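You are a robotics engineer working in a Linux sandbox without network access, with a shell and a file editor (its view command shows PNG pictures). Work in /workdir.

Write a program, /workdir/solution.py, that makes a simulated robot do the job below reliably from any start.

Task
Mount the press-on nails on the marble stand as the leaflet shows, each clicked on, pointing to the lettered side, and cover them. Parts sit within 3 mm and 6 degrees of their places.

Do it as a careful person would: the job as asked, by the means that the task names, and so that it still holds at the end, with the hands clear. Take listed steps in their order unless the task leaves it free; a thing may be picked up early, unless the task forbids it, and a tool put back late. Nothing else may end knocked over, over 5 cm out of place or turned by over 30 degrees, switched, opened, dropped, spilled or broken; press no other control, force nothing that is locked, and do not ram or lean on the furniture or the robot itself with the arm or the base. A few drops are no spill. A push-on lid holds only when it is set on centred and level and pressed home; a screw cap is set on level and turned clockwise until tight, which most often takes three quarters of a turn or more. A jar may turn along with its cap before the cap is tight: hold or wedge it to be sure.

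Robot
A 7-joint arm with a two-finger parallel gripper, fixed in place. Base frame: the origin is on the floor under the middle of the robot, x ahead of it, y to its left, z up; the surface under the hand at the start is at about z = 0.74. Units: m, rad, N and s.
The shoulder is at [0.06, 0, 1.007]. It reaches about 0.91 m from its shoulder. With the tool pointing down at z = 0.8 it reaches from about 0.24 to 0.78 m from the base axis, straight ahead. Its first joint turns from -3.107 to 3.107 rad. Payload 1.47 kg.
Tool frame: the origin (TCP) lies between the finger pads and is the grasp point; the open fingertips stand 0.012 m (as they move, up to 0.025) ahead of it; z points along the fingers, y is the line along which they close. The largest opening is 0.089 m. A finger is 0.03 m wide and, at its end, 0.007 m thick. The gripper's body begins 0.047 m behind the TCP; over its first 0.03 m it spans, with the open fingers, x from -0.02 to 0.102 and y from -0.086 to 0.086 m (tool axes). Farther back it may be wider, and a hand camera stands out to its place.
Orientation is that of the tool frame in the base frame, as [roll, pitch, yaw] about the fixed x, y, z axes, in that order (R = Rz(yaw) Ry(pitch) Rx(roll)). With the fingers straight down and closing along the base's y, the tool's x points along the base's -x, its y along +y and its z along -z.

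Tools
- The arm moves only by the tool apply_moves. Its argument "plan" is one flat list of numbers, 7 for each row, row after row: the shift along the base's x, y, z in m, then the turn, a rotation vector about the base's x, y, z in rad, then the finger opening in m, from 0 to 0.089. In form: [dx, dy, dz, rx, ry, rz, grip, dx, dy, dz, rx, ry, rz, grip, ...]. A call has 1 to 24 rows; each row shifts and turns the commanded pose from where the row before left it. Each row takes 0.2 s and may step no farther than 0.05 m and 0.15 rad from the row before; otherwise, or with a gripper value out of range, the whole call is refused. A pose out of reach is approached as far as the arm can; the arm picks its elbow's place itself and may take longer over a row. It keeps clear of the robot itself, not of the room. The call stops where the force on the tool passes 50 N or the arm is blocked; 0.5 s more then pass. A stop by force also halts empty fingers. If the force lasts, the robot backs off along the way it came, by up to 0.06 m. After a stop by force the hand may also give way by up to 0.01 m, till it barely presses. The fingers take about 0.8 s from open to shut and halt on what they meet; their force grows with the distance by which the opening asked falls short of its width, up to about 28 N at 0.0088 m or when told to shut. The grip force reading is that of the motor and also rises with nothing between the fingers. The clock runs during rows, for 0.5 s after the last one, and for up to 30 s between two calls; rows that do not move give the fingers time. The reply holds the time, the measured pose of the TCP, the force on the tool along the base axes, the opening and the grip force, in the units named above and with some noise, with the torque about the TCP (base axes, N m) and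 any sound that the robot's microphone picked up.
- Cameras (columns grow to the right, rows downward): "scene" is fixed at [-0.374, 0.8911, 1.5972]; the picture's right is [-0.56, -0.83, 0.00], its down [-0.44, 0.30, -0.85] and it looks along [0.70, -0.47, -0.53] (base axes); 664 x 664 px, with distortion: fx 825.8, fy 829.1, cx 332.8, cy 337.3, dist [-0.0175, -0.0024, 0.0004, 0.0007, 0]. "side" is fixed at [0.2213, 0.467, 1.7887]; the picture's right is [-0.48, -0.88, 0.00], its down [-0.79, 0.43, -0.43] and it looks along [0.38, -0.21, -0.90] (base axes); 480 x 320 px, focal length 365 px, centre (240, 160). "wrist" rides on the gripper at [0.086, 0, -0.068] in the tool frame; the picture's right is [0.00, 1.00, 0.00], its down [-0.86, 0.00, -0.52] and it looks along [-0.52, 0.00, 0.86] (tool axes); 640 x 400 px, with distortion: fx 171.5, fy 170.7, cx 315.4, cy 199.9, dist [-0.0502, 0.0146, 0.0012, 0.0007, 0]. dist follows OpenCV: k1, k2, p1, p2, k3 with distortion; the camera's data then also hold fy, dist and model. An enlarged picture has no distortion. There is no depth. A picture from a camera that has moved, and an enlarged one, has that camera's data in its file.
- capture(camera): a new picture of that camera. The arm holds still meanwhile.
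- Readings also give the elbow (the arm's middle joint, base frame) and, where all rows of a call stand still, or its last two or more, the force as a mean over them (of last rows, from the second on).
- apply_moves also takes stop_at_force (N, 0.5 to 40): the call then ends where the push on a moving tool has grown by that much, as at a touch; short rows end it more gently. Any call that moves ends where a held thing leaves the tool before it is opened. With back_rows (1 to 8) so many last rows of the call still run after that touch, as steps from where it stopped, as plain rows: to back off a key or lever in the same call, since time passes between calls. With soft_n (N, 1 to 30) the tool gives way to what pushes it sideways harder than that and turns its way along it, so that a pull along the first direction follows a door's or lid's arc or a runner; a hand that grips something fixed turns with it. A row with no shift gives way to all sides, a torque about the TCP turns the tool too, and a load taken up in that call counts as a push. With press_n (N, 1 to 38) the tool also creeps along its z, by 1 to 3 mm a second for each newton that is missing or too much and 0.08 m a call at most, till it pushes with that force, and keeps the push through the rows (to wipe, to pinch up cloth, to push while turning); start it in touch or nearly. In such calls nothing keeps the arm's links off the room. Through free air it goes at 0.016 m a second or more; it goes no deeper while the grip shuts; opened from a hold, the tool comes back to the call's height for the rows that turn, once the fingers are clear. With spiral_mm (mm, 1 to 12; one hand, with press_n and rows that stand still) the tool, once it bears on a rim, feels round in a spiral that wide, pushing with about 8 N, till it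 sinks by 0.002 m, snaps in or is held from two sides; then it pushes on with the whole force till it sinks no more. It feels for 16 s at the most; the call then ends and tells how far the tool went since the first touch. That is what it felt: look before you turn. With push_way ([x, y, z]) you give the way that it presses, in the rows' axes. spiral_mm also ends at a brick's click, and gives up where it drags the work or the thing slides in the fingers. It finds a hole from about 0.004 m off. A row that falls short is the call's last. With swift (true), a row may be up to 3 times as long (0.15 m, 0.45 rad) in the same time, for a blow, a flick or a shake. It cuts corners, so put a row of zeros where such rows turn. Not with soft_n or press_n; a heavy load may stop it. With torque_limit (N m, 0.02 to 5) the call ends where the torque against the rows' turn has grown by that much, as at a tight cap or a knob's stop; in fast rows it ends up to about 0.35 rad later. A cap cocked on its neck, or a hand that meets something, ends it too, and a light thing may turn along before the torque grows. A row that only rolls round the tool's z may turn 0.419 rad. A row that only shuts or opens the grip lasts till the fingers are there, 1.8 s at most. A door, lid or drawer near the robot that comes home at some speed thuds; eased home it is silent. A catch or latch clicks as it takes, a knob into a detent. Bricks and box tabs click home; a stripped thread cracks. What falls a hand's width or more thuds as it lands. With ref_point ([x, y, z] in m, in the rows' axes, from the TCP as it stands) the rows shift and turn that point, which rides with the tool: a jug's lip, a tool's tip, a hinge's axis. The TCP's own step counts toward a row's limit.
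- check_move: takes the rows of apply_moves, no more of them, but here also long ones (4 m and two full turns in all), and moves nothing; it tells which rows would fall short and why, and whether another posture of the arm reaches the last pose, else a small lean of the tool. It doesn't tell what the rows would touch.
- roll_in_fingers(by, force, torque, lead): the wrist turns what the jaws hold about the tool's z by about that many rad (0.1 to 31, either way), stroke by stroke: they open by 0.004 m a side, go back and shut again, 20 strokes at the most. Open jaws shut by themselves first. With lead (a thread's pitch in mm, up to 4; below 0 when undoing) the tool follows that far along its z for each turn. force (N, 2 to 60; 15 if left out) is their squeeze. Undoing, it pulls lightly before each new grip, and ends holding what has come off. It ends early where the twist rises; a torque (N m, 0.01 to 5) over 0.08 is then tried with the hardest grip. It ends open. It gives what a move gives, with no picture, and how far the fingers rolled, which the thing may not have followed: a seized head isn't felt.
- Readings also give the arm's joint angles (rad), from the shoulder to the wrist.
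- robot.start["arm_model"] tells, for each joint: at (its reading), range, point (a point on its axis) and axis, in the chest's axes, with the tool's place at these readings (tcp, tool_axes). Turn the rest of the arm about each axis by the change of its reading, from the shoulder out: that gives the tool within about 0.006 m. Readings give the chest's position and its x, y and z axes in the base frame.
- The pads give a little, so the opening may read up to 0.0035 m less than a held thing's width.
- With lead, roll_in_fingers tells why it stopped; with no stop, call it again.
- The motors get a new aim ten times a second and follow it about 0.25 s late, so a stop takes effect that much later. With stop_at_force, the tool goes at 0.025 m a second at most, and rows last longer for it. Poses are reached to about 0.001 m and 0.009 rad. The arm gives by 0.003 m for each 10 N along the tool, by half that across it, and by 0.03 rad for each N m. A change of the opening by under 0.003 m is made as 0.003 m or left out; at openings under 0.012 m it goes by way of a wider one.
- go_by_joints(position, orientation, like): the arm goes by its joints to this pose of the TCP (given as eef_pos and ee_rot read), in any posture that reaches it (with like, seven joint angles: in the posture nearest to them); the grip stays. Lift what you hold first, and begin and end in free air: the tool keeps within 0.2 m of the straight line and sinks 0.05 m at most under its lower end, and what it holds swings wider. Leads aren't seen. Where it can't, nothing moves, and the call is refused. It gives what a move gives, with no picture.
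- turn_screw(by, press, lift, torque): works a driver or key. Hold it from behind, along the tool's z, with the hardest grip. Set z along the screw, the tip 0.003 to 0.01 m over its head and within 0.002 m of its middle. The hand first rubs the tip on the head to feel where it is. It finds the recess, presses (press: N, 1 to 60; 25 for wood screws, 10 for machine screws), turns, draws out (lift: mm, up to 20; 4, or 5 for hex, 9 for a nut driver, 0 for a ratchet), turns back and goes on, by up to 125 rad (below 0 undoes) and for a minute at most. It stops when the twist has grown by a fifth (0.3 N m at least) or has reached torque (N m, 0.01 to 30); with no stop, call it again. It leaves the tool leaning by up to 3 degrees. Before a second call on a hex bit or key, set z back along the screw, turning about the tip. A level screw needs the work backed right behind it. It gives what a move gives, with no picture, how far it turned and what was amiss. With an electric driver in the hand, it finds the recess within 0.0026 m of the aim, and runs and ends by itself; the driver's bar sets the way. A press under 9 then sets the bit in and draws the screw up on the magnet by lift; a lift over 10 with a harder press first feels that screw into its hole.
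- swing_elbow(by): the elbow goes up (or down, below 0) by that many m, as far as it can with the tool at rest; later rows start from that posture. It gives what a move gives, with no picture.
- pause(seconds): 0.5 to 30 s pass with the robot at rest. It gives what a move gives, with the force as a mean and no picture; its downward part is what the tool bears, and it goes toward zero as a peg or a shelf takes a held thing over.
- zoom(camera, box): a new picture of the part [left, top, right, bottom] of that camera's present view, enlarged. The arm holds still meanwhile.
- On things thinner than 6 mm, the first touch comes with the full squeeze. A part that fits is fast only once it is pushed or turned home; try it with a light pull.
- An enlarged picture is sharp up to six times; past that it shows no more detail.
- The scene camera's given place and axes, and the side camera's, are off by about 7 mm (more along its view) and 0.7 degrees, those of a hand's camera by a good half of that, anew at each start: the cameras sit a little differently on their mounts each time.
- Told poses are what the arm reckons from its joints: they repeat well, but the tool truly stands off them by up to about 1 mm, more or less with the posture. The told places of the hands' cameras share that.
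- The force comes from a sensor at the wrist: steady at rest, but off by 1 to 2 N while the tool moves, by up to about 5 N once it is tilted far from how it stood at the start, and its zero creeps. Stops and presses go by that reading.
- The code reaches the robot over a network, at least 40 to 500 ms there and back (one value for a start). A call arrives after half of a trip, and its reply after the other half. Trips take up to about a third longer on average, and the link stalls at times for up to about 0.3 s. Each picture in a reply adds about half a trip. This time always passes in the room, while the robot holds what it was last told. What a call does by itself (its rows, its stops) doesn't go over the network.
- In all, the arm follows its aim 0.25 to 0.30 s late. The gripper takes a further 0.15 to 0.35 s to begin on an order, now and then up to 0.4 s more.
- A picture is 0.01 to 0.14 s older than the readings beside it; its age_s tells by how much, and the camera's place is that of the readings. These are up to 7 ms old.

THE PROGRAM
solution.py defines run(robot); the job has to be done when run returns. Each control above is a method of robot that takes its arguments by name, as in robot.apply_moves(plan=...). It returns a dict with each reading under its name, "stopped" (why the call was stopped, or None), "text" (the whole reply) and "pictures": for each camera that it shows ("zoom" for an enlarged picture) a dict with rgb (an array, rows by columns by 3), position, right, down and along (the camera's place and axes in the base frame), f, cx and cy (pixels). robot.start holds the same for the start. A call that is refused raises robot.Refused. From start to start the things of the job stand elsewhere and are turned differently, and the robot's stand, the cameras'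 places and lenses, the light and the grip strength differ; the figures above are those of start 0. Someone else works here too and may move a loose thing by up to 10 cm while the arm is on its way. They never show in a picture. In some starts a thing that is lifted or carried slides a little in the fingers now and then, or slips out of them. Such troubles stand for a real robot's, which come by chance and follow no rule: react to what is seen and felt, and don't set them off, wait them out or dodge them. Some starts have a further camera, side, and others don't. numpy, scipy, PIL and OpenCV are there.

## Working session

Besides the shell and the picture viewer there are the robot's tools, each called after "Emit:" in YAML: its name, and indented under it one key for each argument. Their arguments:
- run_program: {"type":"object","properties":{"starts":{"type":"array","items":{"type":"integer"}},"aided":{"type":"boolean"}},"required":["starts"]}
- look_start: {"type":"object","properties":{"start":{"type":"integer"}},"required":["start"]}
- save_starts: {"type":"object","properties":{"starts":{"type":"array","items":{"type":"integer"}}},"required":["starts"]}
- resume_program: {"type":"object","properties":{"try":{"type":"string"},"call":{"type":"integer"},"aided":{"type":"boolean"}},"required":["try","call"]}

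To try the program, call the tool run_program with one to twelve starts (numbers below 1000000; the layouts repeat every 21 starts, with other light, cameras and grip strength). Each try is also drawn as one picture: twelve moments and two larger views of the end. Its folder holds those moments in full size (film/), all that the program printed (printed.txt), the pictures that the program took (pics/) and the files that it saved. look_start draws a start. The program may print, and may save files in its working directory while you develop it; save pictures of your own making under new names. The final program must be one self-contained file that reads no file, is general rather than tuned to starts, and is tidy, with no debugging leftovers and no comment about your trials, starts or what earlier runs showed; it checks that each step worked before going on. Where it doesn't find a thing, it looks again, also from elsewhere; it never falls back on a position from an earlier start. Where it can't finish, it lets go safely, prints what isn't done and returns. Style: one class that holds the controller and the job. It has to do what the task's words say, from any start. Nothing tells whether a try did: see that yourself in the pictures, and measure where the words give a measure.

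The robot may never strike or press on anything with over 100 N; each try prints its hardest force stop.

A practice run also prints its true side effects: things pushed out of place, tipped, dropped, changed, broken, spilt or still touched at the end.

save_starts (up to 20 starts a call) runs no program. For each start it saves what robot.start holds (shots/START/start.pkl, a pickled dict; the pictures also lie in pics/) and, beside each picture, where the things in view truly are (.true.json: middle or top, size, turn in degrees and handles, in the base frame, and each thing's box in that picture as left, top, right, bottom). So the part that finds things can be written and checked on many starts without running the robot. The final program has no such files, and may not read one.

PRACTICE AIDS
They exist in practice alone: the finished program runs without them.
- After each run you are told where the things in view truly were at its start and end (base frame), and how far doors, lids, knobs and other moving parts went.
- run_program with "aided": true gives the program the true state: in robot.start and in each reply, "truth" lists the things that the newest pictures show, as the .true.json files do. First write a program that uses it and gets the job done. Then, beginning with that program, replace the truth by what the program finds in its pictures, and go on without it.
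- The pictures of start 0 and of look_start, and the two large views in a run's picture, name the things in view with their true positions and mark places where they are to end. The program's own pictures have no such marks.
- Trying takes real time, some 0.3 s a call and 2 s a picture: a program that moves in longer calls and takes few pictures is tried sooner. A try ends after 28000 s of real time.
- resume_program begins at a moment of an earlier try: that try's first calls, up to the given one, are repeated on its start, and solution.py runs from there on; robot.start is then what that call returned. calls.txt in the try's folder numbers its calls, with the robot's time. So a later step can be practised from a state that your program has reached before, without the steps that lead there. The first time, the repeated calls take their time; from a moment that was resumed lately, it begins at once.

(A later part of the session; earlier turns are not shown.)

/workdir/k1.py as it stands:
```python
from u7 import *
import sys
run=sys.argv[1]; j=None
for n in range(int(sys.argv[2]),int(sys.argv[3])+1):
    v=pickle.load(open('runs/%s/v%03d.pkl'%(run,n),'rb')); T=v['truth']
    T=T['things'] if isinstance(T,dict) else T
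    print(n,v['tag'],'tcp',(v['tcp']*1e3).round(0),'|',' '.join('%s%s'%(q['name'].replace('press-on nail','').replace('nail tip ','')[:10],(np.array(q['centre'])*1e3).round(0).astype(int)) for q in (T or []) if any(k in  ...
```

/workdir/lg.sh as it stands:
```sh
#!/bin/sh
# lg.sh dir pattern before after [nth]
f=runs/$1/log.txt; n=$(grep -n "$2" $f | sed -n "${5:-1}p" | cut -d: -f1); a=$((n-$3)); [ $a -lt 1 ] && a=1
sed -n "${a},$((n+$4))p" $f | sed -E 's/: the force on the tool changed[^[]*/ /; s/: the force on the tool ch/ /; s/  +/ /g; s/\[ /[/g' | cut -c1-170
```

Emit:
run_program:
  starts: [49,1,3,6,9,12,15,18]
  aided: true

```text
start 49: the program ran to its end; ended at 435 s after 347 calls; force stops 0; side effects: none; picture: runs/028_start49/film.png
truly, at the start (base frame, m): marble nail stand middle [0.538, 0.142, 0.753], turned -96.0 degrees; nail tip holder middle [0.552, 0.556, 0.771], turned 85.0 degrees; nail tip holder middle [0.786, 0.409, 0.763], turned -114.0 degrees; nail tip holder middle [0.527, 0.478, 0.771], turned -82.0 degrees; nail tip holder middle [0.65, 0.363, 0.763], turned 42.0 degrees; nail tip holder middle [0.454, 0.474, 0.749], turned -81.0 degrees; clear dust cover middle [0.648, 0.176, 0.782], turned -93.0 degrees; red press-on nail middle [0.64, -0.221, 0.748], turned 2.0 degrees; pink press-on nail middle [0.58, -0.056, 0.754], turned -134.0 degrees; white press-on nail middle [0.634, -0.328, 0.748], turned -44.0 degrees; purple press-on nail middle [0.538, -0.145, 0.756], turned -90.0 degrees; blue press-on nail middle [0.623, -0.188, 0.746], turned -112.0 degrees; nail tip board middle [0.55, -0.145, 0.747], turned -90.0 degrees
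truly, at the end (base frame, m): marble nail stand middle [0.538, 0.142, 0.753], turned -96.0 degrees; nail tip holder middle [0.552, 0.556, 0.771], turned 85.0 degrees; nail tip holder middle [0.786, 0.409, 0.763], turned -114.0 degrees; nail tip holder middle [0.527, 0.478, 0.771], turned -82.0 degrees; nail tip holder middle [0.65, 0.363, 0.763], turned 42.0 degrees; nail tip holder middle [0.454, 0.474, 0.749], turned -81.0 degrees; clear dust cover middle [0.602, 0.126, 0.781], turned -96.0 degrees; red press-on nail middle [0.64, -0.221, 0.748], turned 2.0 degrees; pink press-on nail middle [0.58, -0.056, 0.754], turned -134.0 degrees; white press-on nail middle [0.634, -0.328, 0.748], turned -44.0 degrees; purple press-on nail middle [0.538, -0.145, 0.756], turned -90.0 degrees; blue press-on nail middle [0.623, -0.188, 0.746], turned -112.0 degrees; nail display leaflet middle [0.834, 0.12, 0.873], turned -99.0 degrees; nail tip board middle [0.55, -0.145, 0.747], turned -90.0 degrees; tip holder board middle [0.537, 0.479, 0.744], turned -82.0 degrees
forced drop
Setback: the cover was dropped on purpose.
forced drop
Setback: the cover was dropped on purpose.
forced drop
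Setback: the cover was dropped on purpose.
Setback: the cover is no longer where it was.
Setback: the arm was held up on its way.
Setback: the hand met something on its way.
Setback: the arm was held up on its way.
Setback: the hand met something on its way.
Setback: the hand met something on its way.
Setback: the hand met something on its way.
Not done: cover.
t 435 calls 346 pics 63 cpu 53

start 1: the program ran to its end; ended at 626 s after 493 calls; force stops 0; side effects: none; picture: runs/028_start1/film.png
truly, at the start (base frame, m): marble nail stand middle [0.552, 0.1, 0.753], turned -89.0 degrees; nail tip holder middle [0.46, 0.28, 0.763], turned 23.0 degrees; nail tip holder middle [0.483, 0.502, 0.749], turned -91.0 degrees; nail tip holder middle [0.553, 0.385, 0.771], turned -94.0 degrees; nail tip holder middle [0.732, 0.351, 0.763], turned -154.0 degrees; nail tip holder middle [0.477, 0.375, 0.749], turned -83.0 degrees; clear dust cover middle [0.64, 0.105, 0.782], turned -90.0 degrees; red press-on nail middle [0.599, -0.331, 0.756], turned -73.0 degrees; pink press-on nail middle [0.441, 0.094, 0.748], turned 116.0 degrees; white press-on nail middle [0.608, -0.277, 0.756], turned 176.0 degrees; purple press-on nail middle [0.554, -0.215, 0.756], turned -91.0 degrees; blue press-on nail middle [0.585, -0.176, 0.754], turned 13.0 degrees; tip holder board middle [0.563, 0.384, 0.744], turned -94.0 degrees
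truly, at the end (base frame, m): marble nail stand middle [0.552, 0.1, 0.753], turned -89.0 degrees; nail tip holder middle [0.46, 0.28, 0.763], turned 23.0 degrees; nail tip holder middle [0.483, 0.502, 0.749], turned -91.0 degrees; nail tip holder middle [0.553, 0.385, 0.771], turned -94.0 degrees; nail tip holder middle [0.732, 0.351, 0.763], turned -154.0 degrees; nail tip holder middle [0.477, 0.375, 0.749], turned -83.0 degrees; clear dust cover middle [0.552, 0.101, 0.802], turned -89.0 degrees; red press-on nail middle [0.599, -0.331, 0.756], turned -73.0 degrees; pink press-on nail middle [0.441, 0.094, 0.748], turned 116.0 degrees; white press-on nail middle [0.608, -0.277, 0.756], turned 176.0 degrees; purple press-on nail middle [0.554, -0.215, 0.756], turned -91.0 degrees; blue press-on nail middle [0.585, -0.176, 0.754], turned 13.0 degrees; nail display leaflet middle [0.838, 0.092, 0.873], turned -97.0 degrees; tip holder board middle [0.563, 0.384, 0.744], turned -94.0 degrees; nail tip board middle [0.566, -0.215, 0.747], turned -91.0 degrees
truly, parts that move: noodle press thickness dial turns from 0 (shut) to 100 (open) degrees: 0 at the start, 0 to 0 on the way, 0 at the end
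forced drop
Setback: the cover was dropped on purpose.
forced drop
Setback: the cover was dropped on purpose.
Setback: the hand met something on its way.
Setback: the hand met something on its way.
Setback: the cover is no longer where it was.
forced drop
Setback: the cover was dropped on purpose.
Setback: the cover slipped out of the fingers.
The nails are mounted and covered.
t 626 calls 493 pics 92 cpu 65

start 3: the program ran to its end; ended at 426 s after 358 calls; force stops 0; side effects: none; picture: runs/028_start3/film.png
truly, at the start (base frame, m): marble nail stand middle [0.517, 0.16, 0.753], turned -100.0 degrees; nail tip holder middle [0.481, 0.571, 0.749], turned 86.0 degrees; nail tip holder middle [0.592, 0.589, 0.771], turned 154.0 degrees; nail tip holder middle [0.563, 0.484, 0.771], turned -84.0 degrees; nail tip holder middle [0.761, 0.409, 0.763], turned -118.0 degrees; nail tip holder middle [0.411, 0.475, 0.763], turned -38.0 degrees; clear dust cover middle [0.656, 0.149, 0.782], turned -104.0 degrees; red press-on nail middle [0.589, -0.226, 0.756], turned 17.0 degrees; pink press-on nail middle [0.61, -0.009, 0.746], turned 56.0 degrees; white press-on nail middle [0.65, -0.362, 0.748], turned 54.0 degrees; purple press-on nail middle [0.538, -0.145, 0.756], turned -90.0 degrees; blue press-on nail middle [0.416, 0.014, 0.746], turned 0.0 degrees; nail tip board middle [0.55, -0.145, 0.747], turned -90.0 degrees
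truly, at the end (base frame, m): marble nail stand middle [0.517, 0.16, 0.753], turned -100.0 degrees; nail tip holder middle [0.481, 0.571, 0.749], turned 86.0 degrees; nail tip holder middle [0.592, 0.589, 0.771], turned 154.0 degrees; nail tip holder middle [0.563, 0.484, 0.771], turned -84.0 degrees; nail tip holder middle [0.761, 0.409, 0.763], turned -118.0 degrees; nail tip holder middle [0.411, 0.475, 0.763], turned -38.0 degrees; clear dust cover middle [0.518, 0.16, 0.802], turned -99.0 degrees; red press-on nail middle [0.551, -0.189, 0.756], turned 13.0 degrees; pink press-on nail middle [0.61, -0.009, 0.746], turned 56.0 degrees; white press-on nail middle [0.65, -0.362, 0.748], turned 54.0 degrees; purple press-on nail middle [0.538, -0.145, 0.756], turned -90.0 degrees; blue press-on nail middle [0.416, 0.014, 0.746], turned 0.0 degrees; nail display leaflet middle [0.835, 0.156, 0.873], turned -92.0 degrees; nail tip board middle [0.55, -0.145, 0.747], turned -90.0 degrees; tip holder board middle [0.573, 0.485, 0.744], turned -84.0 degrees
truly, parts that move: noodle press thickness dial turns from 0 (shut) to 100 (open) degrees: 0 at the start, 0 to 0 on the way, 0 at the end
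Setback: not found: red.
forced drop
Setback: the cover was dropped on purpose.
forced drop
Setback: the cover was dropped on purpose.
forced drop
Setback: the cover was dropped on purpose.
The nails are mounted and covered.
t 426 calls 358 pics 77 cpu 32

start 6: the program ran to its end; ended at 590 s after 429 calls; force stops 0; side effects: none; picture: runs/028_start6/film.png
truly, at the start (base frame, m): marble nail stand middle [0.598, -0.001, 0.753], turned -91.0 degrees; nail tip holder middle [0.632, 0.393, 0.771], turned -155.0 degrees; nail tip holder middle [0.596, 0.258, 0.771], turned 2.0 degrees; nail tip holder middle [0.588, 0.305, 0.771], turned -92.0 degrees; nail tip holder middle [0.704, 0.227, 0.763], turned -109.0 degrees; nail tip holder middle [0.52, 0.142, 0.75], turned -31.0 degrees; clear dust cover middle [0.688, 0.02, 0.782], turned -88.0 degrees; red press-on nail middle [0.687, -0.316, 0.748], turned 125.0 degrees; pink press-on nail middle [0.478, -0.282, 0.748], turned 16.0 degrees; white press-on nail middle [0.641, -0.396, 0.756], turned -119.0 degrees; purple press-on nail middle [0.588, -0.295, 0.756], turned -90.0 degrees; blue press-on nail middle [0.642, -0.262, 0.755], turned -71.0 degrees; nail tip board middle [0.6, -0.295, 0.747], turned -90.0 degrees
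truly, at the end (base frame, m): marble nail stand middle [0.598, -0.001, 0.753], turned -91.0 degrees; nail tip holder middle [0.632, 0.393, 0.771], turned -155.0 degrees; nail tip holder middle [0.596, 0.258, 0.771], turned 2.0 degrees; nail tip holder middle [0.588, 0.305, 0.771], turned -92.0 degrees; nail tip holder middle [0.704, 0.227, 0.763], turned -109.0 degrees; nail tip holder middle [0.52, 0.142, 0.75], turned -31.0 degrees; clear dust cover middle [0.599, 0.0, 0.802], turned 89.0 degrees; red press-on nail middle [0.687, -0.316, 0.748], turned 125.0 degrees; pink press-on nail middle [0.478, -0.282, 0.748], turned 16.0 degrees; white press-on nail middle [0.641, -0.396, 0.756], turned -119.0 degrees; purple press-on nail middle [0.588, -0.295, 0.756], turned -90.0 degrees; blue press-on nail middle [0.642, -0.262, 0.755], turned -71.0 degrees; nail display leaflet middle [0.857, -0.012, 0.873], turned -88.0 degrees; nail tip board middle [0.6, -0.295, 0.747], turned -90.0 degrees; tip holder board middle [0.598, 0.305, 0.744], turned -92.0 degrees
forced drop
Setback: the cover was dropped on purpose.
forced drop
Setback: the cover was dropped on purpose.
forced drop
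Setback: the cover was dropped on purpose.
The nails are mounted and covered.
t 590 calls 426 pics 80 cpu 56

start 9: the program ran to its end; ended at 384 s after 315 calls; force stops 1, the hardest at 50 N; side effects: none; picture: runs/028_start9/film.png
truly, at the start (base frame, m): marble nail stand middle [0.54, -0.095, 0.753], turned -90.0 degrees; nail tip holder middle [0.63, 0.416, 0.763], turned 97.0 degrees; nail tip holder middle [0.543, 0.465, 0.763], turned 126.0 degrees; nail tip holder middle [0.526, 0.197, 0.771], turned -84.0 degrees; nail tip holder middle [0.724, 0.19, 0.763], turned 170.0 degrees; nail tip holder middle [0.589, 0.113, 0.771], turned -29.0 degrees; clear dust cover middle [0.629, -0.086, 0.782], turned -90.0 degrees; red press-on nail middle [0.693, -0.564, 0.748], turned -178.0 degrees; pink press-on nail middle [0.447, -0.043, 0.748], turned -72.0 degrees; white press-on nail middle [0.695, -0.387, 0.748], turned 119.0 degrees; purple press-on nail middle [0.538, -0.395, 0.756], turned -90.0 degrees; blue press-on nail middle [0.473, -0.368, 0.746], turned 100.0 degrees; nail tip board middle [0.55, -0.395, 0.747], turned -90.0 degrees; nail display leaflet middle [0.803, -0.113, 0.873], turned -96.0 degrees
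truly, at the end (base frame, m): marble nail stand middle [0.54, -0.095, 0.753], turned -90.0 degrees; nail tip holder middle [0.63, 0.416, 0.763], turned 97.0 degrees; nail tip holder middle [0.543, 0.465, 0.763], turned 126.0 degrees; nail tip holder middle [0.526, 0.197, 0.771], turned -84.0 degrees; nail tip holder middle [0.724, 0.19, 0.763], turned 170.0 degrees; nail tip holder middle [0.589, 0.113, 0.771], turned -29.0 degrees; clear dust cover middle [0.606, -0.136, 0.781], turned -90.0 degrees; red press-on nail middle [0.693, -0.564, 0.748], turned -178.0 degrees; pink press-on nail middle [0.447, -0.043, 0.748], turned -72.0 degrees; white press-on nail middle [0.695, -0.387, 0.748], turned 119.0 degrees; purple press-on nail middle [0.538, -0.395, 0.756], turned -90.0 degrees; blue press-on nail middle [0.473, -0.368, 0.746], turned 100.0 degrees; nail display leaflet middle [0.803, -0.113, 0.873], turned -96.0 degrees; nail tip board middle [0.55, -0.395, 0.747], turned -90.0 degrees; tip holder board middle [0.536, 0.198, 0.744], turned -84.0 degrees
forced drop
Setback: the cover was dropped on purpose.
forced drop
Setback: the cover was dropped on purpose.
Setback: the hand met something on its way.
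Setback: the hand met something on its way.
Setback: the arm was held up on its way.
Setback: the hand met something on its way.
Setback: the hand met something on its way.
Setback: the hand met something on its way.
Setback: the hand met something on its way.
Not done: cover.
t 384 calls 314 pics 52 cpu 46

start 12: the program ran to its end; ended at 469 s after 329 calls; force stops 0; side effects: none; picture: runs/028_start12/film.png
truly, at the start (base frame, m): marble nail stand middle [0.545, 0.068, 0.753], turned -85.0 degrees; nail tip holder middle [0.529, 0.426, 0.771], turned 59.0 degrees; nail tip holder middle [0.723, 0.306, 0.763], turned 126.0 degrees; nail tip holder middle [0.54, 0.355, 0.771], turned -90.0 degrees; nail tip holder middle [0.65, 0.33, 0.763], turned -31.0 degrees; nail tip holder middle [0.665, 0.504, 0.763], turned -44.0 degrees; clear dust cover middle [0.64, 0.055, 0.782], turned -90.0 degrees; red press-on nail middle [0.702, -0.326, 0.748], turned -59.0 degrees; pink press-on nail middle [0.633, -0.184, 0.748], turned 98.0 degrees; white press-on nail middle [0.661, -0.403, 0.748], turned -178.0 degrees; purple press-on nail middle [0.538, -0.245, 0.756], turned -90.0 degrees; blue press-on nail middle [0.559, -0.149, 0.754], turned -81.0 degrees; nail tip board middle [0.55, -0.245, 0.747], turned -90.0 degrees
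truly, at the end (base frame, m): marble nail stand middle [0.544, 0.068, 0.753], turned -85.0 degrees; nail tip holder middle [0.529, 0.426, 0.771], turned 59.0 degrees; nail tip holder middle [0.723, 0.306, 0.763], turned 126.0 degrees; nail tip holder middle [0.54, 0.355, 0.771], turned -90.0 degrees; nail tip holder middle [0.65, 0.33, 0.763], turned -31.0 degrees; nail tip holder middle [0.665, 0.504, 0.763], turned -44.0 degrees; clear dust cover middle [0.545, 0.068, 0.802], turned -85.0 degrees; red press-on nail middle [0.702, -0.326, 0.748], turned -59.0 degrees; pink press-on nail middle [0.633, -0.184, 0.748], turned 98.0 degrees; white press-on nail middle [0.661, -0.403, 0.748], turned -178.0 degrees; purple press-on nail middle [0.538, -0.245, 0.756], turned -90.0 degrees; blue press-on nail middle [0.559, -0.149, 0.754], turned -81.0 degrees; nail display leaflet middle [0.811, 0.03, 0.873], turned -98.0 degrees; tip holder board middle [0.55, 0.355, 0.744], turned -90.0 degrees; nail tip board middle [0.55, -0.245, 0.747], turned -90.0 degrees
forced drop
Setback: the cover was dropped on purpose.
forced drop
Setback: the cover was dropped on purpose.
forced drop
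Setback: the cover was dropped on purpose.
The nails are mounted and covered.
t 468 calls 328 pics 68 cpu 30

start 15: the program ran to its end; ended at 548 s after 443 calls; force stops 0; side effects: none; picture: runs/028_start15/film.png
truly, at the start (base frame, m): marble nail stand middle [0.54, 0.019, 0.753], turned -91.0 degrees; nail tip holder middle [0.38, 0.286, 0.763], turned -110.0 degrees; nail tip holder middle [0.679, 0.194, 0.763], turned -123.0 degrees; nail tip holder middle [0.561, 0.303, 0.771], turned -89.0 degrees; nail tip holder middle [0.661, 0.434, 0.763], turned -147.0 degrees; nail tip holder middle [0.545, 0.39, 0.771], turned 88.0 degrees; clear dust cover middle [0.642, 0.01, 0.782], turned -99.0 degrees; red press-on nail middle [0.663, -0.531, 0.748], turned -89.0 degrees; pink press-on nail middle [0.616, -0.207, 0.748], turned 28.0 degrees; white press-on nail middle [0.701, -0.284, 0.748], turned -82.0 degrees; purple press-on nail middle [0.538, -0.295, 0.756], turned -90.0 degrees; blue press-on nail middle [0.551, -0.141, 0.747], turned 122.0 degrees; nail tip board middle [0.55, -0.295, 0.747], turned -90.0 degrees
truly, at the end (base frame, m): marble nail stand middle [0.539, 0.019, 0.753], turned -91.0 degrees; nail tip holder middle [0.38, 0.286, 0.763], turned -110.0 degrees; nail tip holder middle [0.679, 0.194, 0.763], turned -123.0 degrees; nail tip holder middle [0.561, 0.303, 0.771], turned -89.0 degrees; nail tip holder middle [0.661, 0.434, 0.763], turned -147.0 degrees; nail tip holder middle [0.545, 0.39, 0.771], turned 88.0 degrees; clear dust cover middle [0.54, 0.018, 0.802], turned -91.0 degrees; red press-on nail middle [0.663, -0.531, 0.748], turned -89.0 degrees; pink press-on nail middle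 [0.616, -0.207, 0.748], turned 28.0 degrees; white press-on nail middle [0.701, -0.284, 0.748], turned -82.0 degrees; purple press-on nail middle [0.538, -0.295, 0.756], turned -90.0 degrees; blue press-on nail middle [0.551, -0.141, 0.747], turned 122.0 degrees; nail display leaflet middle [0.835, 0.006, 0.873], turned -99.0 degrees; tip holder board middle [0.571, 0.303, 0.744], turned -89.0 degrees; nail tip board middle [0.55, -0.295, 0.747], turned -90.0 degrees
forced drop
Setback: the cover was dropped on purpose.
forced drop
Setback: the cover was dropped on purpose.
forced drop
Setback: the cover was dropped on purpose.
The nails are mounted and covered.
t 548 calls 440 pics 77 cpu 49

start 18: the program ran to its end; ended at 582 s after 361 calls; force stops 0; side effects: none; picture: runs/028_start18/film.png
truly, at the start (base frame, m): marble nail stand middle [0.531, 0.158, 0.753], turned -96.0 degrees; nail tip holder middle [0.686, 0.348, 0.763], turned 65.0 degrees; nail tip holder middle [0.774, 0.434, 0.763], turned 150.0 degrees; nail tip holder middle [0.535, 0.455, 0.771], turned -88.0 degrees; nail tip holder middle [0.433, 0.477, 0.763], turned -10.0 degrees; nail tip holder middle [0.574, 0.374, 0.771], turned -13.0 degrees; clear dust cover middle [0.657, 0.162, 0.782], turned -99.0 degrees; red press-on nail middle [0.653, -0.01, 0.748], turned -161.0 degrees; pink press-on nail middle [0.372, 0.047, 0.748], turned -173.0 degrees; white press-on nail middle [0.716, -0.231, 0.748], turned -84.0 degrees; purple press-on nail middle [0.538, -0.145, 0.756], turned -90.0 degrees; blue press-on nail middle [0.427, 0.143, 0.746], turned -12.0 degrees
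truly, at the end (base frame, m): marble nail stand middle [0.531, 0.158, 0.753], turned -96.0 degrees; nail tip holder middle [0.686, 0.348, 0.763], turned 65.0 degrees; nail tip holder middle [0.774, 0.434, 0.763], turned 150.0 degrees; nail tip holder middle [0.535, 0.455, 0.771], turned -88.0 degrees; nail tip holder middle [0.433, 0.477, 0.763], turned -10.0 degrees; nail tip holder middle [0.574, 0.374, 0.771], turned -13.0 degrees; clear dust cover middle [0.531, 0.158, 0.802], turned -96.0 degrees; red press-on nail middle [0.653, -0.01, 0.748], turned -161.0 degrees; pink press-on nail middle [0.372, 0.047, 0.748], turned -173.0 degrees; white press-on nail middle [0.716, -0.231, 0.748], turned -84.0 degrees; purple press-on nail middle [0.538, -0.145, 0.756], turned -90.0 degrees; blue press-on nail middle [0.427, 0.143, 0.746], turned -12.0 degrees; nail display leaflet middle [0.826, 0.151, 0.873], turned -93.0 degrees; tip holder board middle [0.545, 0.455, 0.744], turned -88.0 degrees; nail tip board middle [0.55, -0.145, 0.747], turned -90.0 degrees
truly, parts that move: noodle press thickness dial turns from 0 (shut) to 100 (open) degrees: 0 at the start, 0 to 0 on the way, 0 at the end
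forced drop
Setback: the cover was dropped on purpose.
forced drop
Setback: the cover was dropped on purpose.
forced drop
Setback: the cover was dropped on purpose.
The nails are mounted and covered.
t 582 calls 361 pics 77 cpu 28
```

```bash
cd /workdir; ./lg.sh 028_start9 "CHAOS drop" 0 95 2 | cut -c1-200
```

```text
 274.0 #239 CHAOS drop <cover [630.1 -126.2 805. ] rpy[52.3 -0.1 -97.8] s0.78>
 277.5 #242 SETBACK the cover was dropped on purpose
 277.5 #242 let_go
 277.5 #242 search
 287.3 #251 inspect [cover] [566.7 -132.1 789.9]
 292.2 #257 recognise [v50 v51] <cover [563.1 -100.2 734.6] rpy[27.4 -7.2 15.9] s0.26> d [-4.3 -2.1 5.51] 
 292.2 #257 recognise [v50 v51] <cover [529.5 -91.3 747.9] rpy[49.6 8.3 34.8] s0.45> d [-0.99 -0.59 0.95] 
 292.2 #258 face_cover v52 <cover [508. -131.9 767.9] rpy[90. 0. 90.4] s0.00> w0.96 d [0.8 -10.49 0. ] [0. 0. 90.4]
 292.2 #258 face_cover v52 <cover [507.9 -121. 767.7] rpy[83. 0. 90.4] s0.00> w1.01 d [4.46 4.54 0. ] [-0. 0. 90.4]
 292.2 #258 face_cover v52 <cover [501.4 -124.6 767. ] rpy[76. 0. 90.1] s0.00> w0.86 d [0.36 4.5 0. ] [-0. 0. 90.1]
 292.2 #258 face_cover v52 <cover [498.3 -129.8 766. ] rpy[69. 0. 90.2] s0.00> w0.85 d [-1.7 3. 0. ] [0. 0. 90.2]
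 292.2 #258 face_cover v52 <cover [502.7 -134.5 764.6] rpy[62. 0. 90.2] s0.00> w0.81 d [2.21 1.47 0. ] [0. -0. 90.2]
 292.2 #258 face_cover v52 <cover [504.9 -132.5 762.8] rpy[55. 0. 89.9] s0.00> w0.65 d [2.6 6. 0. ] [0. 0. 89.9]
 292.2 #258 mount <cover [507.9 -121. 767.7] rpy[83. 0. 90.4] s1.01>
 292.2 #258 plan <cover [507.9 -121. 767.7] rpy[83. 0. 90.4] s1.01>
 292.2 #258 -> grasp(w16.0 o28.0 tcp[602.7 -120.4 790.7] lean22 put-62 c2.3) cpu 1.7
 292.2 #258 shift <cover [507.9 -121. 767.7] rpy[83. 0. 90.4] s1.01> grasp(w16.0 o28.0 tcp[602.7 -120.4 790.7] lean22 put-62 c2.3)
 292.2 #258 pick <cover [507.9 -121. 767.7] rpy[83. 0. 90.4] s1.01> grasp(w16.0 o28.0 tcp[602.7 -120.4 790.7] lean22 put-62 c2.3)
 314.6 #267 ! None row 1: F changed by as much as was ask [604.3 -120.4 838.8] [0.5 -0.5 0.9] w28.1
 314.6 #267 SETBACK the hand met something on its way
 314.6 #267 SETBACK the hand met something on its way
 314.6 #267 SETBACK the hand met something on its way
 314.6 #267 let_go
 314.6 #267 mount <cover [507.9 -121. 767.7] rpy[83. 0. 90.4] s1.01>
 314.6 #267 plan <cover [507.9 -121. 767.7] rpy[83. 0. 90.4] s1.01>
 314.6 #267 -> grasp(w16.0 o28.0 tcp[601.7 -120.4 791.9] lean18 put-62 c2.2) cpu 1.7
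 314.6 #267 shift <cover [507.9 -121. 767.7] rpy[83. 0. 90.4] s1.01> grasp(w16.0 o28.0 tcp[601.7 -120.4 791.9] lean18 put-62 c2.2)
 314.6 #267 pick <cover [507.9 -121. 767.7] rpy[83. 0. 90.4] s1.01> grasp(w16.0 o28.0 tcp[601.7 -120.4 791.9] lean18 put-62 c2.2)
 322.6 #274 ! None row 1: F changed by as much as was ask [603.5 -121. 838.8] [0.6 -0.3 0.5] w28.1
 322.6 #274 SETBACK the hand met something on its way
 322.6 #274 SETBACK the hand met something on its way
 322.6 #274 SETBACK the hand met something on its way
 322.6 #274 let_go
 322.6 #274 mount <cover [507.9 -121. 767.7] rpy[83. 0. 90.4] s1.01>
 322.6 #274 plan <cover [507.9 -121. 767.7] rpy[83. 0. 90.4] s1.01>
 322.6 #274 -> grasp(w16.0 o28.0 tcp[604.4 -120.4 788.2] lean-30 put54 c2.4) cpu 1.7
 322.6 #274 shift <cover [507.9 -121. 767.7] rpy[83. 0. 90.4] s1.01> grasp(w16.0 o28.0 tcp[604.4 -120.4 788.2] lean-30 put54 c2.4)
 322.6 #274 pick <cover [507.9 -121. 767.7] rpy[83. 0. 90.4] s1.01> grasp(w16.0 o28.0 tcp[604.4 -120.4 788.2] lean-30 put54 c2.4)
 331.6 #279 ! None F passed its limit at 50 N (the readin [604.4 -120.9 840.7] [0.1 -0.4 0.9] w28.1
 331.6 #279 retreat
 336.7 #282 SETBACK the arm was held up on its way
 336.7 #282 SETBACK the arm was held up on its way
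 336.7 #282 SETBACK the arm was held up on its way
 336.7 #282 let_go
 336.7 #282 mount <cover [507.9 -121. 767.7] rpy[83. 0. 90.4] s1.01>
 336.7 #282 plan <cover [507.9 -121. 767.7] rpy[83. 0. 90.4] s1.01>
 336.7 #282 -> grasp(w16.0 o28.0 tcp[601.7 -120.4 791.9] lean18 put-62 c2.2) cpu 1.6
 336.7 #282 shift <cover [507.9 -121. 767.7] rpy[83. 0. 90.4] s1.01> grasp(w16.0 o28.0 tcp[601.7 -120.4 791.9] lean18 put-62 c2.2)
 336.7 #282 pick <cover [507.9 -121. 767.7] rpy[83. 0. 90.4] s1.01> grasp(w16.0 o28.0 tcp[601.7 -120.4 791.9] lean18 put-62 c2.2)
 347.0 #289 ! None row 1: F changed by as much as was ask [602.9 -120.3 839.1] [0.6 -0.6 0.7] w28.1
 347.0 #289 SETBACK the hand met something on its way
 347.0 #289 SETBACK the hand met something on its way
 347.0 #289 SETBACK the hand met something on its way
 347.0 #289 let_go
 347.0 #289 mount <cover [507.9 -121. 767.7] rpy[83. 0. 90.4] s1.01>
 347.0 #289 plan <cover [507.9 -121. 767.7] rpy[83. 0. 90.4] s1.01>
 347.0 #289 -> grasp(w16.0 o28.0 tcp[604.4 -120.4 788.2] lean-30 put54 c2.2) cpu 1.6
 347.0 #289 shift <cover [507.9 -121. 767.7] rpy[83. 0. 90.4] s1.01> grasp(w16.0 o28.0 tcp[604.4 -120.4 788.2] lean-30 put54 c2.2)
 347.0 #289 pick <cover [507.9 -121. 767.7] rpy[83. 0. 90.4] s1.01> grasp(w16.0 o28.0 tcp[604.4 -120.4 788.2] lean-30 put54 c2.2)
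 357.9 #296 ! None row 1: F changed by as much as was ask [605.6 -121.1 839.9] [-0.3 -0.2 1.8] w28.1
 357.9 #296 SETBACK the hand met something on its way
 357.9 #296 SETBACK the hand met something on its way
 357.9 #296 SETBACK the hand met something on its way
 357.9 #296 let_go
 357.9 #296 mount <cover [507.9 -121. 767.7] rpy[83. 0. 90.4] s1.01>
 357.9 #296 plan <cover [507.9 -121. 767.7] rpy[83. 0. 90.4] s1.01>
 357.9 #296 -> grasp(w16.0 o28.0 tcp[602.7 -120.4 790.7] lean22 put-62 c3.1) cpu 1.6
 357.9 #296 shift <cover [507.9 -121. 767.7] rpy[83. 0. 90.4] s1.01> grasp(w16.0 o28.0 tcp[602.7 -120.4 790.7] lean22 put-62 c3.1)
 357.9 #296 pick <cover [507.9 -121. 767.7] rpy[83. 0. 90.4] s1.01> grasp(w16.0 o28.0 tcp[602.7 -120.4 790.7] lean22 put-62 c3.1)
 370.6 #305 ! None row 1: F changed by as much as was ask [604.1 -120.9 838.4] [-0.4 -0.1 2. ] w28.1
 370.6 #305 SETBACK the hand met something on its way
 370.6 #305 SETBACK the hand met something on its way
 370.6 #305 SETBACK the hand met something on its way
 370.6 #305 let_go
 370.6 #305 mount <cover [507.9 -121. 767.7] rpy[83. 0. 90.4] s1.01>
 370.6 #305 plan <cover [507.9 -121. 767.7] rpy[83. 0. 90.4] s1.01>
 370.6 #305 -> grasp(w16.0 o28.0 tcp[599.5 -120.4 794.1] lean10 put-62 c2.6) cpu 1.4
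 370.6 #305 shift <cover [507.9 -121. 767.7] rpy[83. 0. 90.4] s1.01> grasp(w16.0 o28.0 tcp[599.5 -120.4 794.1] lean10 put-62 c2.6)
 370.6 #305 pick <cover [507.9 -121. 767.7] rpy[83. 0. 90.4] s1.01> grasp(w16.0 o28.0 tcp[599.5 -120.4 794.1] lean10 put-62 c2.6)
 380.0 #312 ! None row 1: F changed by as much as was ask [600.8 -121.7 839.5] [0.6 -1. 1.2] w28.1
 380.0 #312 SETBACK the hand met something on its way
 380.0 #312 SETBACK the hand met something on its way
 380.0 #312 SETBACK the hand met something on its way
 380.0 #312 let_go
```

```bash
cd /workdir && ./lg.sh 028_start49 "CHAOS drop" 0 100 3 | grep -v "face_cover v[0-9]* <cover [^>]*s0.00>" | cut -c1-200; for s in 1 3 6 12 15 18; do echo == $s; grep "shift <cover\|CHAOS" runs/028_start$s/log.txt | cut -c1-170; done
```

```text
 305.2 #259 CHAOS drop <cover [636.4 125.7 784.9] rpy[53.3 0.1 -97.8] s0.82>
 308.5 #262 SETBACK the cover was dropped on purpose
 308.5 #262 let_go
 308.5 #262 search
 319.9 #272 inspect [cover] [561.3 125.9 786.2]
 324.8 #278 recognise [v55 v56] <cover [559.7 121.4 720.2] rpy[-6.3 4.1 -14.4] s0.37> d [1.35 -0.33 1.51] 
 324.8 #278 recognise [v55 v56] <cover [605.2 111.9 729.7] rpy[35.9 0. -111.2] s0.42> d [-1.49 -0.59 -2.64] 
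 324.8 #279 mount <cover [480.6 123.9 764.2] rpy[90. 0. 88.] s0.69>
 324.8 #279 plan <cover [480.6 123.9 764.2] rpy[90. 0. 88.] s0.69>
 324.8 #279 -> grasp(w66.0 o78.0 tcp[513.6 123.1 801.5] lean-2 put-2 c5.4) cpu 0.7
 324.8 #279 shift <cover [480.6 123.9 764.2] rpy[90. 0. 88.] s0.69> grasp(w66.0 o78.0 tcp[513.6 123.1 801.5] lean-2 put-2 c5.4)
 324.8 #279 pick <cover [480.6 123.9 764.2] rpy[90. 0. 88.] s0.69> grasp(w66.0 o78.0 tcp[513.6 123.1 801.5] lean-2 put-2 c5.4)
 340.8 #285 recognise [v58] <cover [493.9 129.4 764.2] rpy[90. 0. 93.] s0.28> d [13.26 12.06 0. ] dyaw 5.0
 340.8 #285 refit v58 <cover [478.4 123.7 764.2] rpy[90. 0. 88.1] s0.37> d [-2.24 -0.19 0. ] [-0. 0. 0.1]
 340.8 #286 face_cover v59 <cover [480.5 147.8 764.2] rpy[90. 0. 70.] s0.37> w0.21 d [-2.34 0.88 0. ] [0. -0. -18.1]
 340.8 #286 SETBACK the cover is no longer where it was
 340.8 #286 SETBACK the cover is no longer where it was
 340.8 #286 SETBACK the cover is no longer where it was
 340.8 #286 let_go
 340.8 #286 search
 346.1 #291 inspect [cover] [563.7 129.5 786.2]
 351.1 #297 recognise [v61 v62] <cover [558.7 166.6 718.7] rpy[28.7 0.8 4.7] s0.44> d [-0.12 2.94 -5.36] 
 351.1 #297 recognise [v61 v62] <cover [627.1 127.4 751.9] rpy[59.6 6.1 -94.2] s0.50> d [-0.4 0.33 -0.21] 
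 351.1 #298 mount <cover [507.9 143.6 764.2] rpy[90. 0. 84.8] s0.90>
 351.1 #298 plan <cover [507.9 143.6 764.2] rpy[90. 0. 84.8] s0.90>
 351.1 #298 -> grasp(w16.0 o28.0 tcp[605.3 134.8 773.8] lean-34 put54 c2.2) cpu 1.0
 351.1 #298 shift <cover [507.9 143.6 764.2] rpy[90. 0. 84.8] s0.90> grasp(w16.0 o28.0 tcp[605.3 134.8 773.8] lean-34 put54 c2.2)
 351.1 #298 pick <cover [507.9 143.6 764.2] rpy[90. 0. 84.8] s0.90> grasp(w16.0 o28.0 tcp[605.3 134.8 773.8] lean-34 put54 c2.2)
 372.2 #305 retreat
 377.7 #308 SETBACK the arm was held up on its way
 377.7 #308 SETBACK the arm was held up on its way
 377.7 #308 SETBACK the arm was held up on its way
 377.7 #308 let_go
 377.7 #308 mount <cover [507.9 143.6 764.2] rpy[90. 0. 84.8] s0.90>
 377.7 #308 plan <cover [507.9 143.6 764.2] rpy[90. 0. 84.8] s0.90>
 377.7 #308 -> grasp(w16.0 o28.0 tcp[604.6 134.8 775.2] lean30 put-58 c3.0) cpu 1.1
 377.7 #308 shift <cover [507.9 143.6 764.2] rpy[90. 0. 84.8] s0.90> grasp(w16.0 o28.0 tcp[604.6 134.8 775.2] lean30 put-58 c3.0)
 377.7 #308 pick <cover [507.9 143.6 764.2] rpy[90. 0. 84.8] s0.90> grasp(w16.0 o28.0 tcp[604.6 134.8 775.2] lean30 put-58 c3.0)
 387.5 #315 ! None row 1: F changed by as much as was ask [608.5 135.6 830.8] [0. -0.3 1.6] w27.5
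 387.5 #315 SETBACK the hand met something on its way
 387.5 #315 SETBACK the hand met something on its way
 387.5 #315 SETBACK the hand met something on its way
 387.5 #315 let_go
 387.5 #315 mount <cover [507.9 143.6 764.2] rpy[90. 0. 84.8] s0.90>
 387.5 #315 plan <cover [507.9 143.6 764.2] rpy[90. 0. 84.8] s0.90>
 387.5 #315 -> grasp(w16.0 o28.0 tcp[605.3 134.8 773.8] lean34 put-54 c2.4) cpu 1.1
 387.5 #315 shift <cover [507.9 143.6 764.2] rpy[90. 0. 84.8] s0.90> grasp(w16.0 o28.0 tcp[605.3 134.8 773.8] lean34 put-54 c2.4)
 387.5 #315 pick <cover [507.9 143.6 764.2] rpy[90. 0. 84.8] s0.90> grasp(w16.0 o28.0 tcp[605.3 134.8 773.8] lean34 put-54 c2.4)
 392.2 #319 retreat
 397.6 #322 SETBACK the arm was held up on its way
 397.6 #322 SETBACK the arm was held up on its way
 397.6 #322 SETBACK the arm was held up on its way
 397.6 #322 let_go
 397.6 #322 mount <cover [507.9 143.6 764.2] rpy[90. 0. 84.8] s0.90>
 397.6 #322 plan <cover [507.9 143.6 764.2] rpy[90. 0. 84.8] s0.90>
 397.6 #322 -> grasp(w16.0 o28.0 tcp[603.7 134.9 776.5] lean-26 put54 c2.7) cpu 1.0
 397.6 #322 shift <cover [507.9 143.6 764.2] rpy[90. 0. 84.8] s0.90> grasp(w16.0 o28.0 tcp[603.7 134.9 776.5] lean-26 put54 c2.7)
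 397.6 #322 pick <cover [507.9 143.6 764.2] rpy[90. 0. 84.8] s0.90> grasp(w16.0 o28.0 tcp[603.7 134.9 776.5] lean-26 put54 c2.7)
 407.9 #329 ! None row 1: F changed by as much as was ask [606.5 134.9 830.9] [0.9 -1.3 3.4] w27.5
 407.9 #329 SETBACK the hand met something on its way
 407.9 #329 SETBACK the hand met something on its way
 407.9 #329 SETBACK the hand met something on its way
 407.9 #329 let_go
 407.9 #329 mount <cover [507.9 143.6 764.2] rpy[90. 0. 84.8] s0.90>
 407.9 #329 plan <cover [507.9 143.6 764.2] rpy[90. 0. 84.8] s0.90>
 407.9 #329 -> grasp(w16.0 o28.0 tcp[601.9 135.1 778.9] lean18 put-62 c3.1) cpu 1.2
 407.9 #329 shift <cover [507.9 143.6 764.2] rpy[90. 0. 84.8] s0.90> grasp(w16.0 o28.0 tcp[601.9 135.1 778.9] lean18 put-62 c3.1)
 407.9 #329 pick <cover [507.9 143.6 764.2] rpy[90. 0. 84.8] s0.90> grasp(w16.0 o28.0 tcp[601.9 135.1 778.9] lean18 put-62 c3.1)
 418.7 #336 ! None row 1: F changed by as much as was ask [602.2 135. 832.2] [-0.4 -0.9 1.2] w28.2
 418.7 #336 SETBACK the hand met something on its way
 418.7 #336 SETBACK the hand met something on its way
 418.7 #336 SETBACK the hand met something on its way
 418.7 #336 let_go
 418.7 #336 mount <cover [507.9 143.6 764.2] rpy[90. 0. 84.8] s0.90>
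 418.7 #336 plan <cover [507.9 143.6 764.2] rpy[90. 0. 84.8] s0.90>
 418.7 #336 -> grasp(w16.0 o28.0 tcp[603.7 134.9 776.5] lean-26 put54 c2.7) cpu 1.1
 418.7 #336 shift <cover [507.9 143.6 764.2] rpy[90. 0. 84.8] s0.90> grasp(w16.0 o28.0 tcp[603.7 134.9 776.5] lean-26 put54 c2.7)
 418.7 #336 pick <cover [507.9 143.6 764.2] rpy[90. 0. 84.8] s0.90> grasp(w16.0 o28.0 tcp[603.7 134.9 776.5] lean-26 put54 c2.7)
 431.0 #344 ! None row 1: F changed by as much as was ask [607.2 135.9 831.5] [-0.1 -0.2 2.2] w25.0
 431.0 #344 SETBACK the hand met something on its way
 431.0 #344 SETBACK the hand met something on its way
 431.0 #344 SETBACK the hand met something on its way
 431.0 #344 let_go
== 1
 238.3 #183   CHAOS drop <cover [643.3  78.  795.8] rpy[ 41.9  -0.1 -96.6] s0.85>
 282.8 #222   CHAOS drop <cover [657.7  80.3 787.3] rpy[ 51.7  -0.1 -88.5] s0.78>
 302.8 #241   shift <cover [656.4  69.3 765.7] rpy[ 69.    0.  -88.9] s0.92> grasp(w16.0 o28.0 tcp[567.2  67.6 808.4] lean-18 put50 c2.1)
 366.0 #285   shift <cover [231.9 -34.9 767.6] rpy[90.   0.  90.2] s0.78> grasp(w16.0 o28.0 tcp[329.  -34.5 778.6] lean30 put-58 c2.2)
 382.9 #291   shift <cover [231.9 -34.9 767.6] rpy[90.   0.  90.2] s0.78> grasp(w16.0 o28.0 tcp[329.  -34.5 778.6] lean30 put-58 c2.5)
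 390.0 #297   shift <cover [231.9 -34.9 767.6] rpy[90.   0.  90.2] s0.78> grasp(w16.0 o28.0 tcp[328.2 -34.5 779.9] lean26 put-62 c2.3)
 441.8 #341   CHAOS drop <cover [661.2  79.3 784.6] rpy[ 53.3   0.  -90.6] s0.63>
 462.8 #360   shift <cover [663.2  72.2 766.7] rpy[ 76.    0.  -89.9] s0.70> grasp(w16.0 o28.0 tcp[570.1  72.  799.2] lean-22 put54 c1.9)
== 3
 277.4 #222   CHAOS drop <cover [612.  130.1 790.5] rpy[ 42.7  -0.2 -96.7] s0.90>
 320.6 #262   CHAOS drop <cover [609.3 135.5 794. ] rpy[  47.5   -0.2 -107.3] s0.90>
 357.2 #294   CHAOS drop <cover [610.  131.2 800.9] rpy[  41.7   -0.2 -106. ] s0.76>
== 6
 294.6 #204   CHAOS drop <cover [689.6  24.4 799.9] rpy[ 39.5   0.1 -97.9] s0.84>
 343.3 #243   CHAOS drop <cover [694.5  13.6 786.5] rpy[ 53.7   0.  -94.4] s0.81>
 364.4 #262   shift <cover [719.3  18.6 768. ] rpy[ 90.    0.  -90.8] s0.85> grasp(w66.0 o78.0 tcp[686.3  18.7 805.3] lean-2 put-2 c5.4)
 419.6 #299   shift <cover [427.3  20.  768. ] rpy[90.   0.  -0.4] s1.01> grasp(w16.0 o28.0 tcp[426.6 -77.8 777.6] lean-34 put54 c2.3)
 515.3 #364   CHAOS drop <cover [675.   29.5 787. ] rpy[ 40.3  -0.  -99.1] s0.90>
== 12
 295.8 #197   CHAOS drop <cover [620.8 106.7 797.9] rpy[ 41.7  -0.2 -90.1] s0.86>
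 348.3 #236   CHAOS drop <cover [636.7  67.6 804.7] rpy[ 41.2  -0.2 -88.2] s0.71>
 395.1 #271   CHAOS drop <cover [646.   37.2 802.5] rpy[ 38.4   0.1 -92.8] s0.82>
== 15
 245.5 #193   CHAOS drop <cover [655.6  45.9 793.7] rpy[ 38.7  -0.1 -91.9] s0.85>
 298.6 #240   CHAOS drop <cover [650.1  18.8 808.3] rpy[ 50.2  -0.2 -98.2] s0.73>
 342.1 #279   CHAOS drop <cover [623.4  35.1 800.2] rpy[ 48.5  -0.1 -86.4] s0.83>
 361.0 #298   shift <cover [666.8  30.2 768. ] rpy[ 90.   0. -91.] s1.05> grasp(w66.0 o78.0 tcp[633.8  30.4 805.3] lean-2 put-2 c5.4)
 420.8 #343   shift <cover [ 380.2 -188.2  768. ] rpy[ 90.    0.  -29.9] s0.86> grasp(w16.0 o28.0 tcp[ 330.3 -274.9  767.2] lean-62 put26 c2.3)
== 18
 316.1 #183   CHAOS drop <cover [606.3 147.  794.1] rpy[  43.1   -0.2 -103.8] s0.70>
 380.0 #225   CHAOS drop <cover [637.6 125.2 795.6] rpy[ 40.4   0.2 -87.7] s0.82>
 443.2 #267   CHAOS drop <cover [628.6 111.8 808.1] rpy[  43.3   -0.1 -101.5] s0.77>
```

```bash
cd /workdir && ./lg.sh 028_start1 "CHAOS drop" 0 75 2 | grep -v "reach \|fit " | cut -c1-190 | sed -n 14,75p; python3 k1.py 028_start1 40 62 cover | cut -c1-150
```

```text
 302.8 #241 face_cover v51 <cover [659.8 74.3 764.3] rpy[62. 0. -88.7] s0.00> w0.56 d [5.09 0.63 0. ] [-0. -0. -88.7]
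 302.8 #241 face_cover v51 <cover [662.3 79.2 762.5] rpy[55. 0. -88.3] s0.00> w0.52 d [9.52 2.33 0. ] [0. -0. -88.3]
 302.8 #241 mount <cover [656.4 69.3 765.7] rpy[69. 0. -88.9] s0.92>
 302.8 #241 plan <cover [656.4 69.3 765.7] rpy[69. 0. -88.9] s0.92>
 302.8 #241 -> grasp(w16.0 o28.0 tcp[567.2 67.6 808.4] lean-18 put50 c2.1) cpu 1.9
 302.8 #241 shift <cover [656.4 69.3 765.7] rpy[69. 0. -88.9] s0.92> grasp(w16.0 o28.0 tcp[567.2 67.6 808.4] lean-18 put50 c2.1)
 302.8 #241 pick <cover [656.4 69.3 765.7] rpy[69. 0. -88.9] s0.92> grasp(w16.0 o28.0 tcp[567.2 67.6 808.4] lean-18 put50 c2.1)
 321.7 #248 recognise [v52] <cover [657.7 69.6 765.7] rpy[69. 0. -88.7] s0.76> d [1.37 0.06 -0. ] dyaw 0.2
 321.7 #249 face_cover v53 <cover [657.3 69.1 765.7] rpy[69. 0. -89.1] s0.76> w1.04 d [-0.4 -0.01 0. ] [0. 0. -0.4]
 330.2 #255 feel_down 5.2 False [0. -0.3 -5.4] [0.3 -0.6 -0.3]
 331.7 #256 hold [71.86 -0.17 67.54] w16.1 <cover [657.3 69.1 765.7] rpy[69. 0. -89.1] s0.92>
 333.0 #257 set_aside 0.8727
 349.8 #269 ! None row 15: F changed by as much as was as [367.3 -63.3 836.1] [0.8 0.4 -0.6] w16.1
 352.1 #271 ! None row 3: F changed by as much as was ask [367.5 -63.3 836.1] [0.6 0.6 -0.5] w16.1
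 353.2 #272 feel_down 25.0 True [0.5 -0.7 -12.5] [0.7 0.3 -0.4]
 353.2 #272 release 0.01
 359.2 #277 inspect [cover] [360.3 -63.3 812.6]
 366.0 #284 recognise [v54 v55] <cover [361.4 -61. 744.8] rpy[0.6 -0.1 1.2] s0.46> d [0.26 -0.19 -2.46] 
 366.0 #284 recognise [v54 v55] <cover [304.4 -49.3 763. ] rpy[42.2 19.2 57.6] s0.47> d [-4.26 0.8 -6.68] 
 366.0 #285 face_cover v56 <cover [231.9 -34.9 767.6] rpy[90. 0. 90.2] s0.00> w0.78 d [0.91 -1.49 0. ] [0. 0. 90.2]
 366.0 #285 face_cover v56 <cover [380.6 -39.2 767.4] rpy[83. 0. -89.1] s0.00> w0.56 d [-8.88 -2.57 0. ] [0. 0. -89.1]
 366.0 #285 face_cover v56 <cover [261.3 -48.3 766.7] rpy[76. 0. 90.6] s0.00> w0.42 d [10.55 -5.41 0. ] [0. 0. 90.6]
 366.0 #285 face_cover v56 <cover [247.9 -46.8 765.7] rpy[69. 0. 90.4] s0.00> w0.67 d [-13.4 -0.22 -0. ] [0. 0. 90.4]
 366.0 #285 face_cover v56 <cover [283.3 -45.9 764.3] rpy[62. 0. 90.1] s0.00> w0.58 d [11.23 3.89 0. ] [0. -0. 90.1]
 366.0 #285 face_cover v56 <cover [295.2 -45.5 762.5] rpy[55. 0. 90.3] s0.00> w0.48 d [12.33 7.61 0. ] [-0. 0. 90.3]
 366.0 #285 mount <cover [231.9 -34.9 767.6] rpy[90. 0. 90.2] s0.78>
 366.0 #285 plan <cover [231.9 -34.9 767.6] rpy[90. 0. 90.2] s0.78>
 366.0 #285 -> grasp(w16.0 o28.0 tcp[329. -34.5 778.6] lean30 put-58 c2.2) cpu 1.2
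 366.0 #285 shift <cover [231.9 -34.9 767.6] rpy[90. 0. 90.2] s0.78> grasp(w16.0 o28.0 tcp[329. -34.5 778.6] lean30 put-58 c2.2)
 366.0 #285 pick <cover [231.9 -34.9 767.6] rpy[90. 0. 90.2] s0.78> grasp(w16.0 o28.0 tcp[329. -34.5 778.6] lean30 put-58 c2.2)
 382.9 #291 ! None row 1: F changed by as much as was ask [328. -34.3 819.6] [0.6 0.1 -0.2] w27.6
 382.9 #291 SETBACK the hand met something on its way
 382.9 #291 SETBACK the hand met something on its way
 382.9 #291 SETBACK the hand met something on its way
 382.9 #291 let_go
 382.9 #291 mount <cover [231.9 -34.9 767.6] rpy[90. 0. 90.2] s0.78>
 382.9 #291 plan <cover [231.9 -34.9 767.6] rpy[90. 0. 90.2] s0.78>
 382.9 #291 -> grasp(w16.0 o28.0 tcp[329. -34.5 778.6] lean30 put-58 c2.5) cpu 1.1
 382.9 #291 shift <cover [231.9 -34.9 767.6] rpy[90. 0. 90.2] s0.78> grasp(w16.0 o28.0 tcp[329. -34.5 778.6] lean30 put-58 c2.5)
 382.9 #291 pick <cover [231.9 -34.9 767.6] rpy[90. 0. 90.2] s0.78> grasp(w16.0 o28.0 tcp[329. -34.5 778.6] lean30 put-58 c2.5)
 390.0 #297 ! None row 1: F changed by as much as was ask [328.9 -34.4 815.7] [0.2 0.3 -0.1] w27.6
 390.0 #297 SETBACK the hand met something on its way
 390.0 #297 SETBACK the hand met something on its way
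 390.0 #297 SETBACK the hand met something on its way
 390.0 #297 let_go
 390.0 #297 mount <cover [231.9 -34.9 767.6] rpy[90. 0. 90.2] s0.78>
 390.0 #297 plan <cover [231.9 -34.9 767.6] rpy[90. 0. 90.2] s0.78>
 390.0 #297 -> grasp(w16.0 o28.0 tcp[328.2 -34.5 779.9] lean26 put-62 c2.3) cpu 1.2
 390.0 #297 shift <cover [231.9 -34.9 767.6] rpy[90. 0. 90.2] s0.78> grasp(w16.0 o28.0 tcp[328.2 -34.5 779.9] lean26 put-62 c2.3)
 390.0 #297 pick <cover [231.9 -34.9 767.6] rpy[90. 0. 90.2] s0.78> grasp(w16.0 o28.0 tcp[328.2 -34.5 779.9] lean26 put-62 c2.3)
 399.2 #306 recognise [v57] <cover [220.5 -44.2 767.6] rpy[90. 0. 88.6] s0.16> d [-11.43 -11.43 0. ] dyaw -1.6
 399.2 #307 face_cover v58 <cover [234.3 -33.8 767.6] rpy[90. 0. 90.4] s0.22> w0.53 d [1.9 0.01 0. ] [-0. 0. 0.6]
 399.2 #307 SETBACK the cover is no longer where it was
 399.2 #307 SETBACK the cover is no longer where it was
 399.2 #307 SETBACK the cover is no longer where it was
 399.2 #307 let_go
 399.2 #307 search
40 cover tcp [640. 105. 867.] | clear dust[640 105 782]
41 cover tcp [640. 105. 867.] | clear dust[640 105 782]
42 search tcp [640.  92. 942.] | clear dust[651  74 782]
43 search tcp [652.  67. 868.] | clear dust[651  74 782]
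44 search tcp [711.  77. 878.] | clear dust[651  74 782]
45 search tcp [711.  77. 878.] | clear dust[651  74 782]
46 cover tcp [652.  77. 866.] | clear dust[651  74 782]
47 cover tcp [652.  77. 866.] | clear dust[651  74 782]
48 search tcp [660.  94. 942.] | clear dust[616  67 781]
49 search tcp [583.  67. 868.] | clear dust[616  67 781]
50 search tcp [642.  57. 878.] | clear dust[616  67 781]
51 search tcp [642.  57. 878.] | clear dust[616  67 781]
52 cover tcp [567.  68. 845.] | clear dust[616  67 781]
53 cover tcp [567.  68. 845.] | clear dust[616  67 781]
54 cover tcp [381. -62. 889.] | clear dust[359 -63 782]
55 cover tcp [ 381. -123.  898.] | clear dust[359 -63 782]
56 cover tcp [ 381. -123.  898.] | clear dust[359 -63 782]
57 cover tcp [327. -34. 811.] | clear dust[369 -64 782]
58 cover tcp [327. -34. 811.] | clear dust[369 -64 782]
59 search tcp [345. -34. 907.] | clear dust[369 -64 782]
60 search tcp [373. -68. 866.] | clear dust[369 -64 782]
61 search tcp [ 373. -127.  875.] | clear dust[369 -64 782]
62 search tcp [ 373. -127.  875.] | clear dust[369 -64 782]
```

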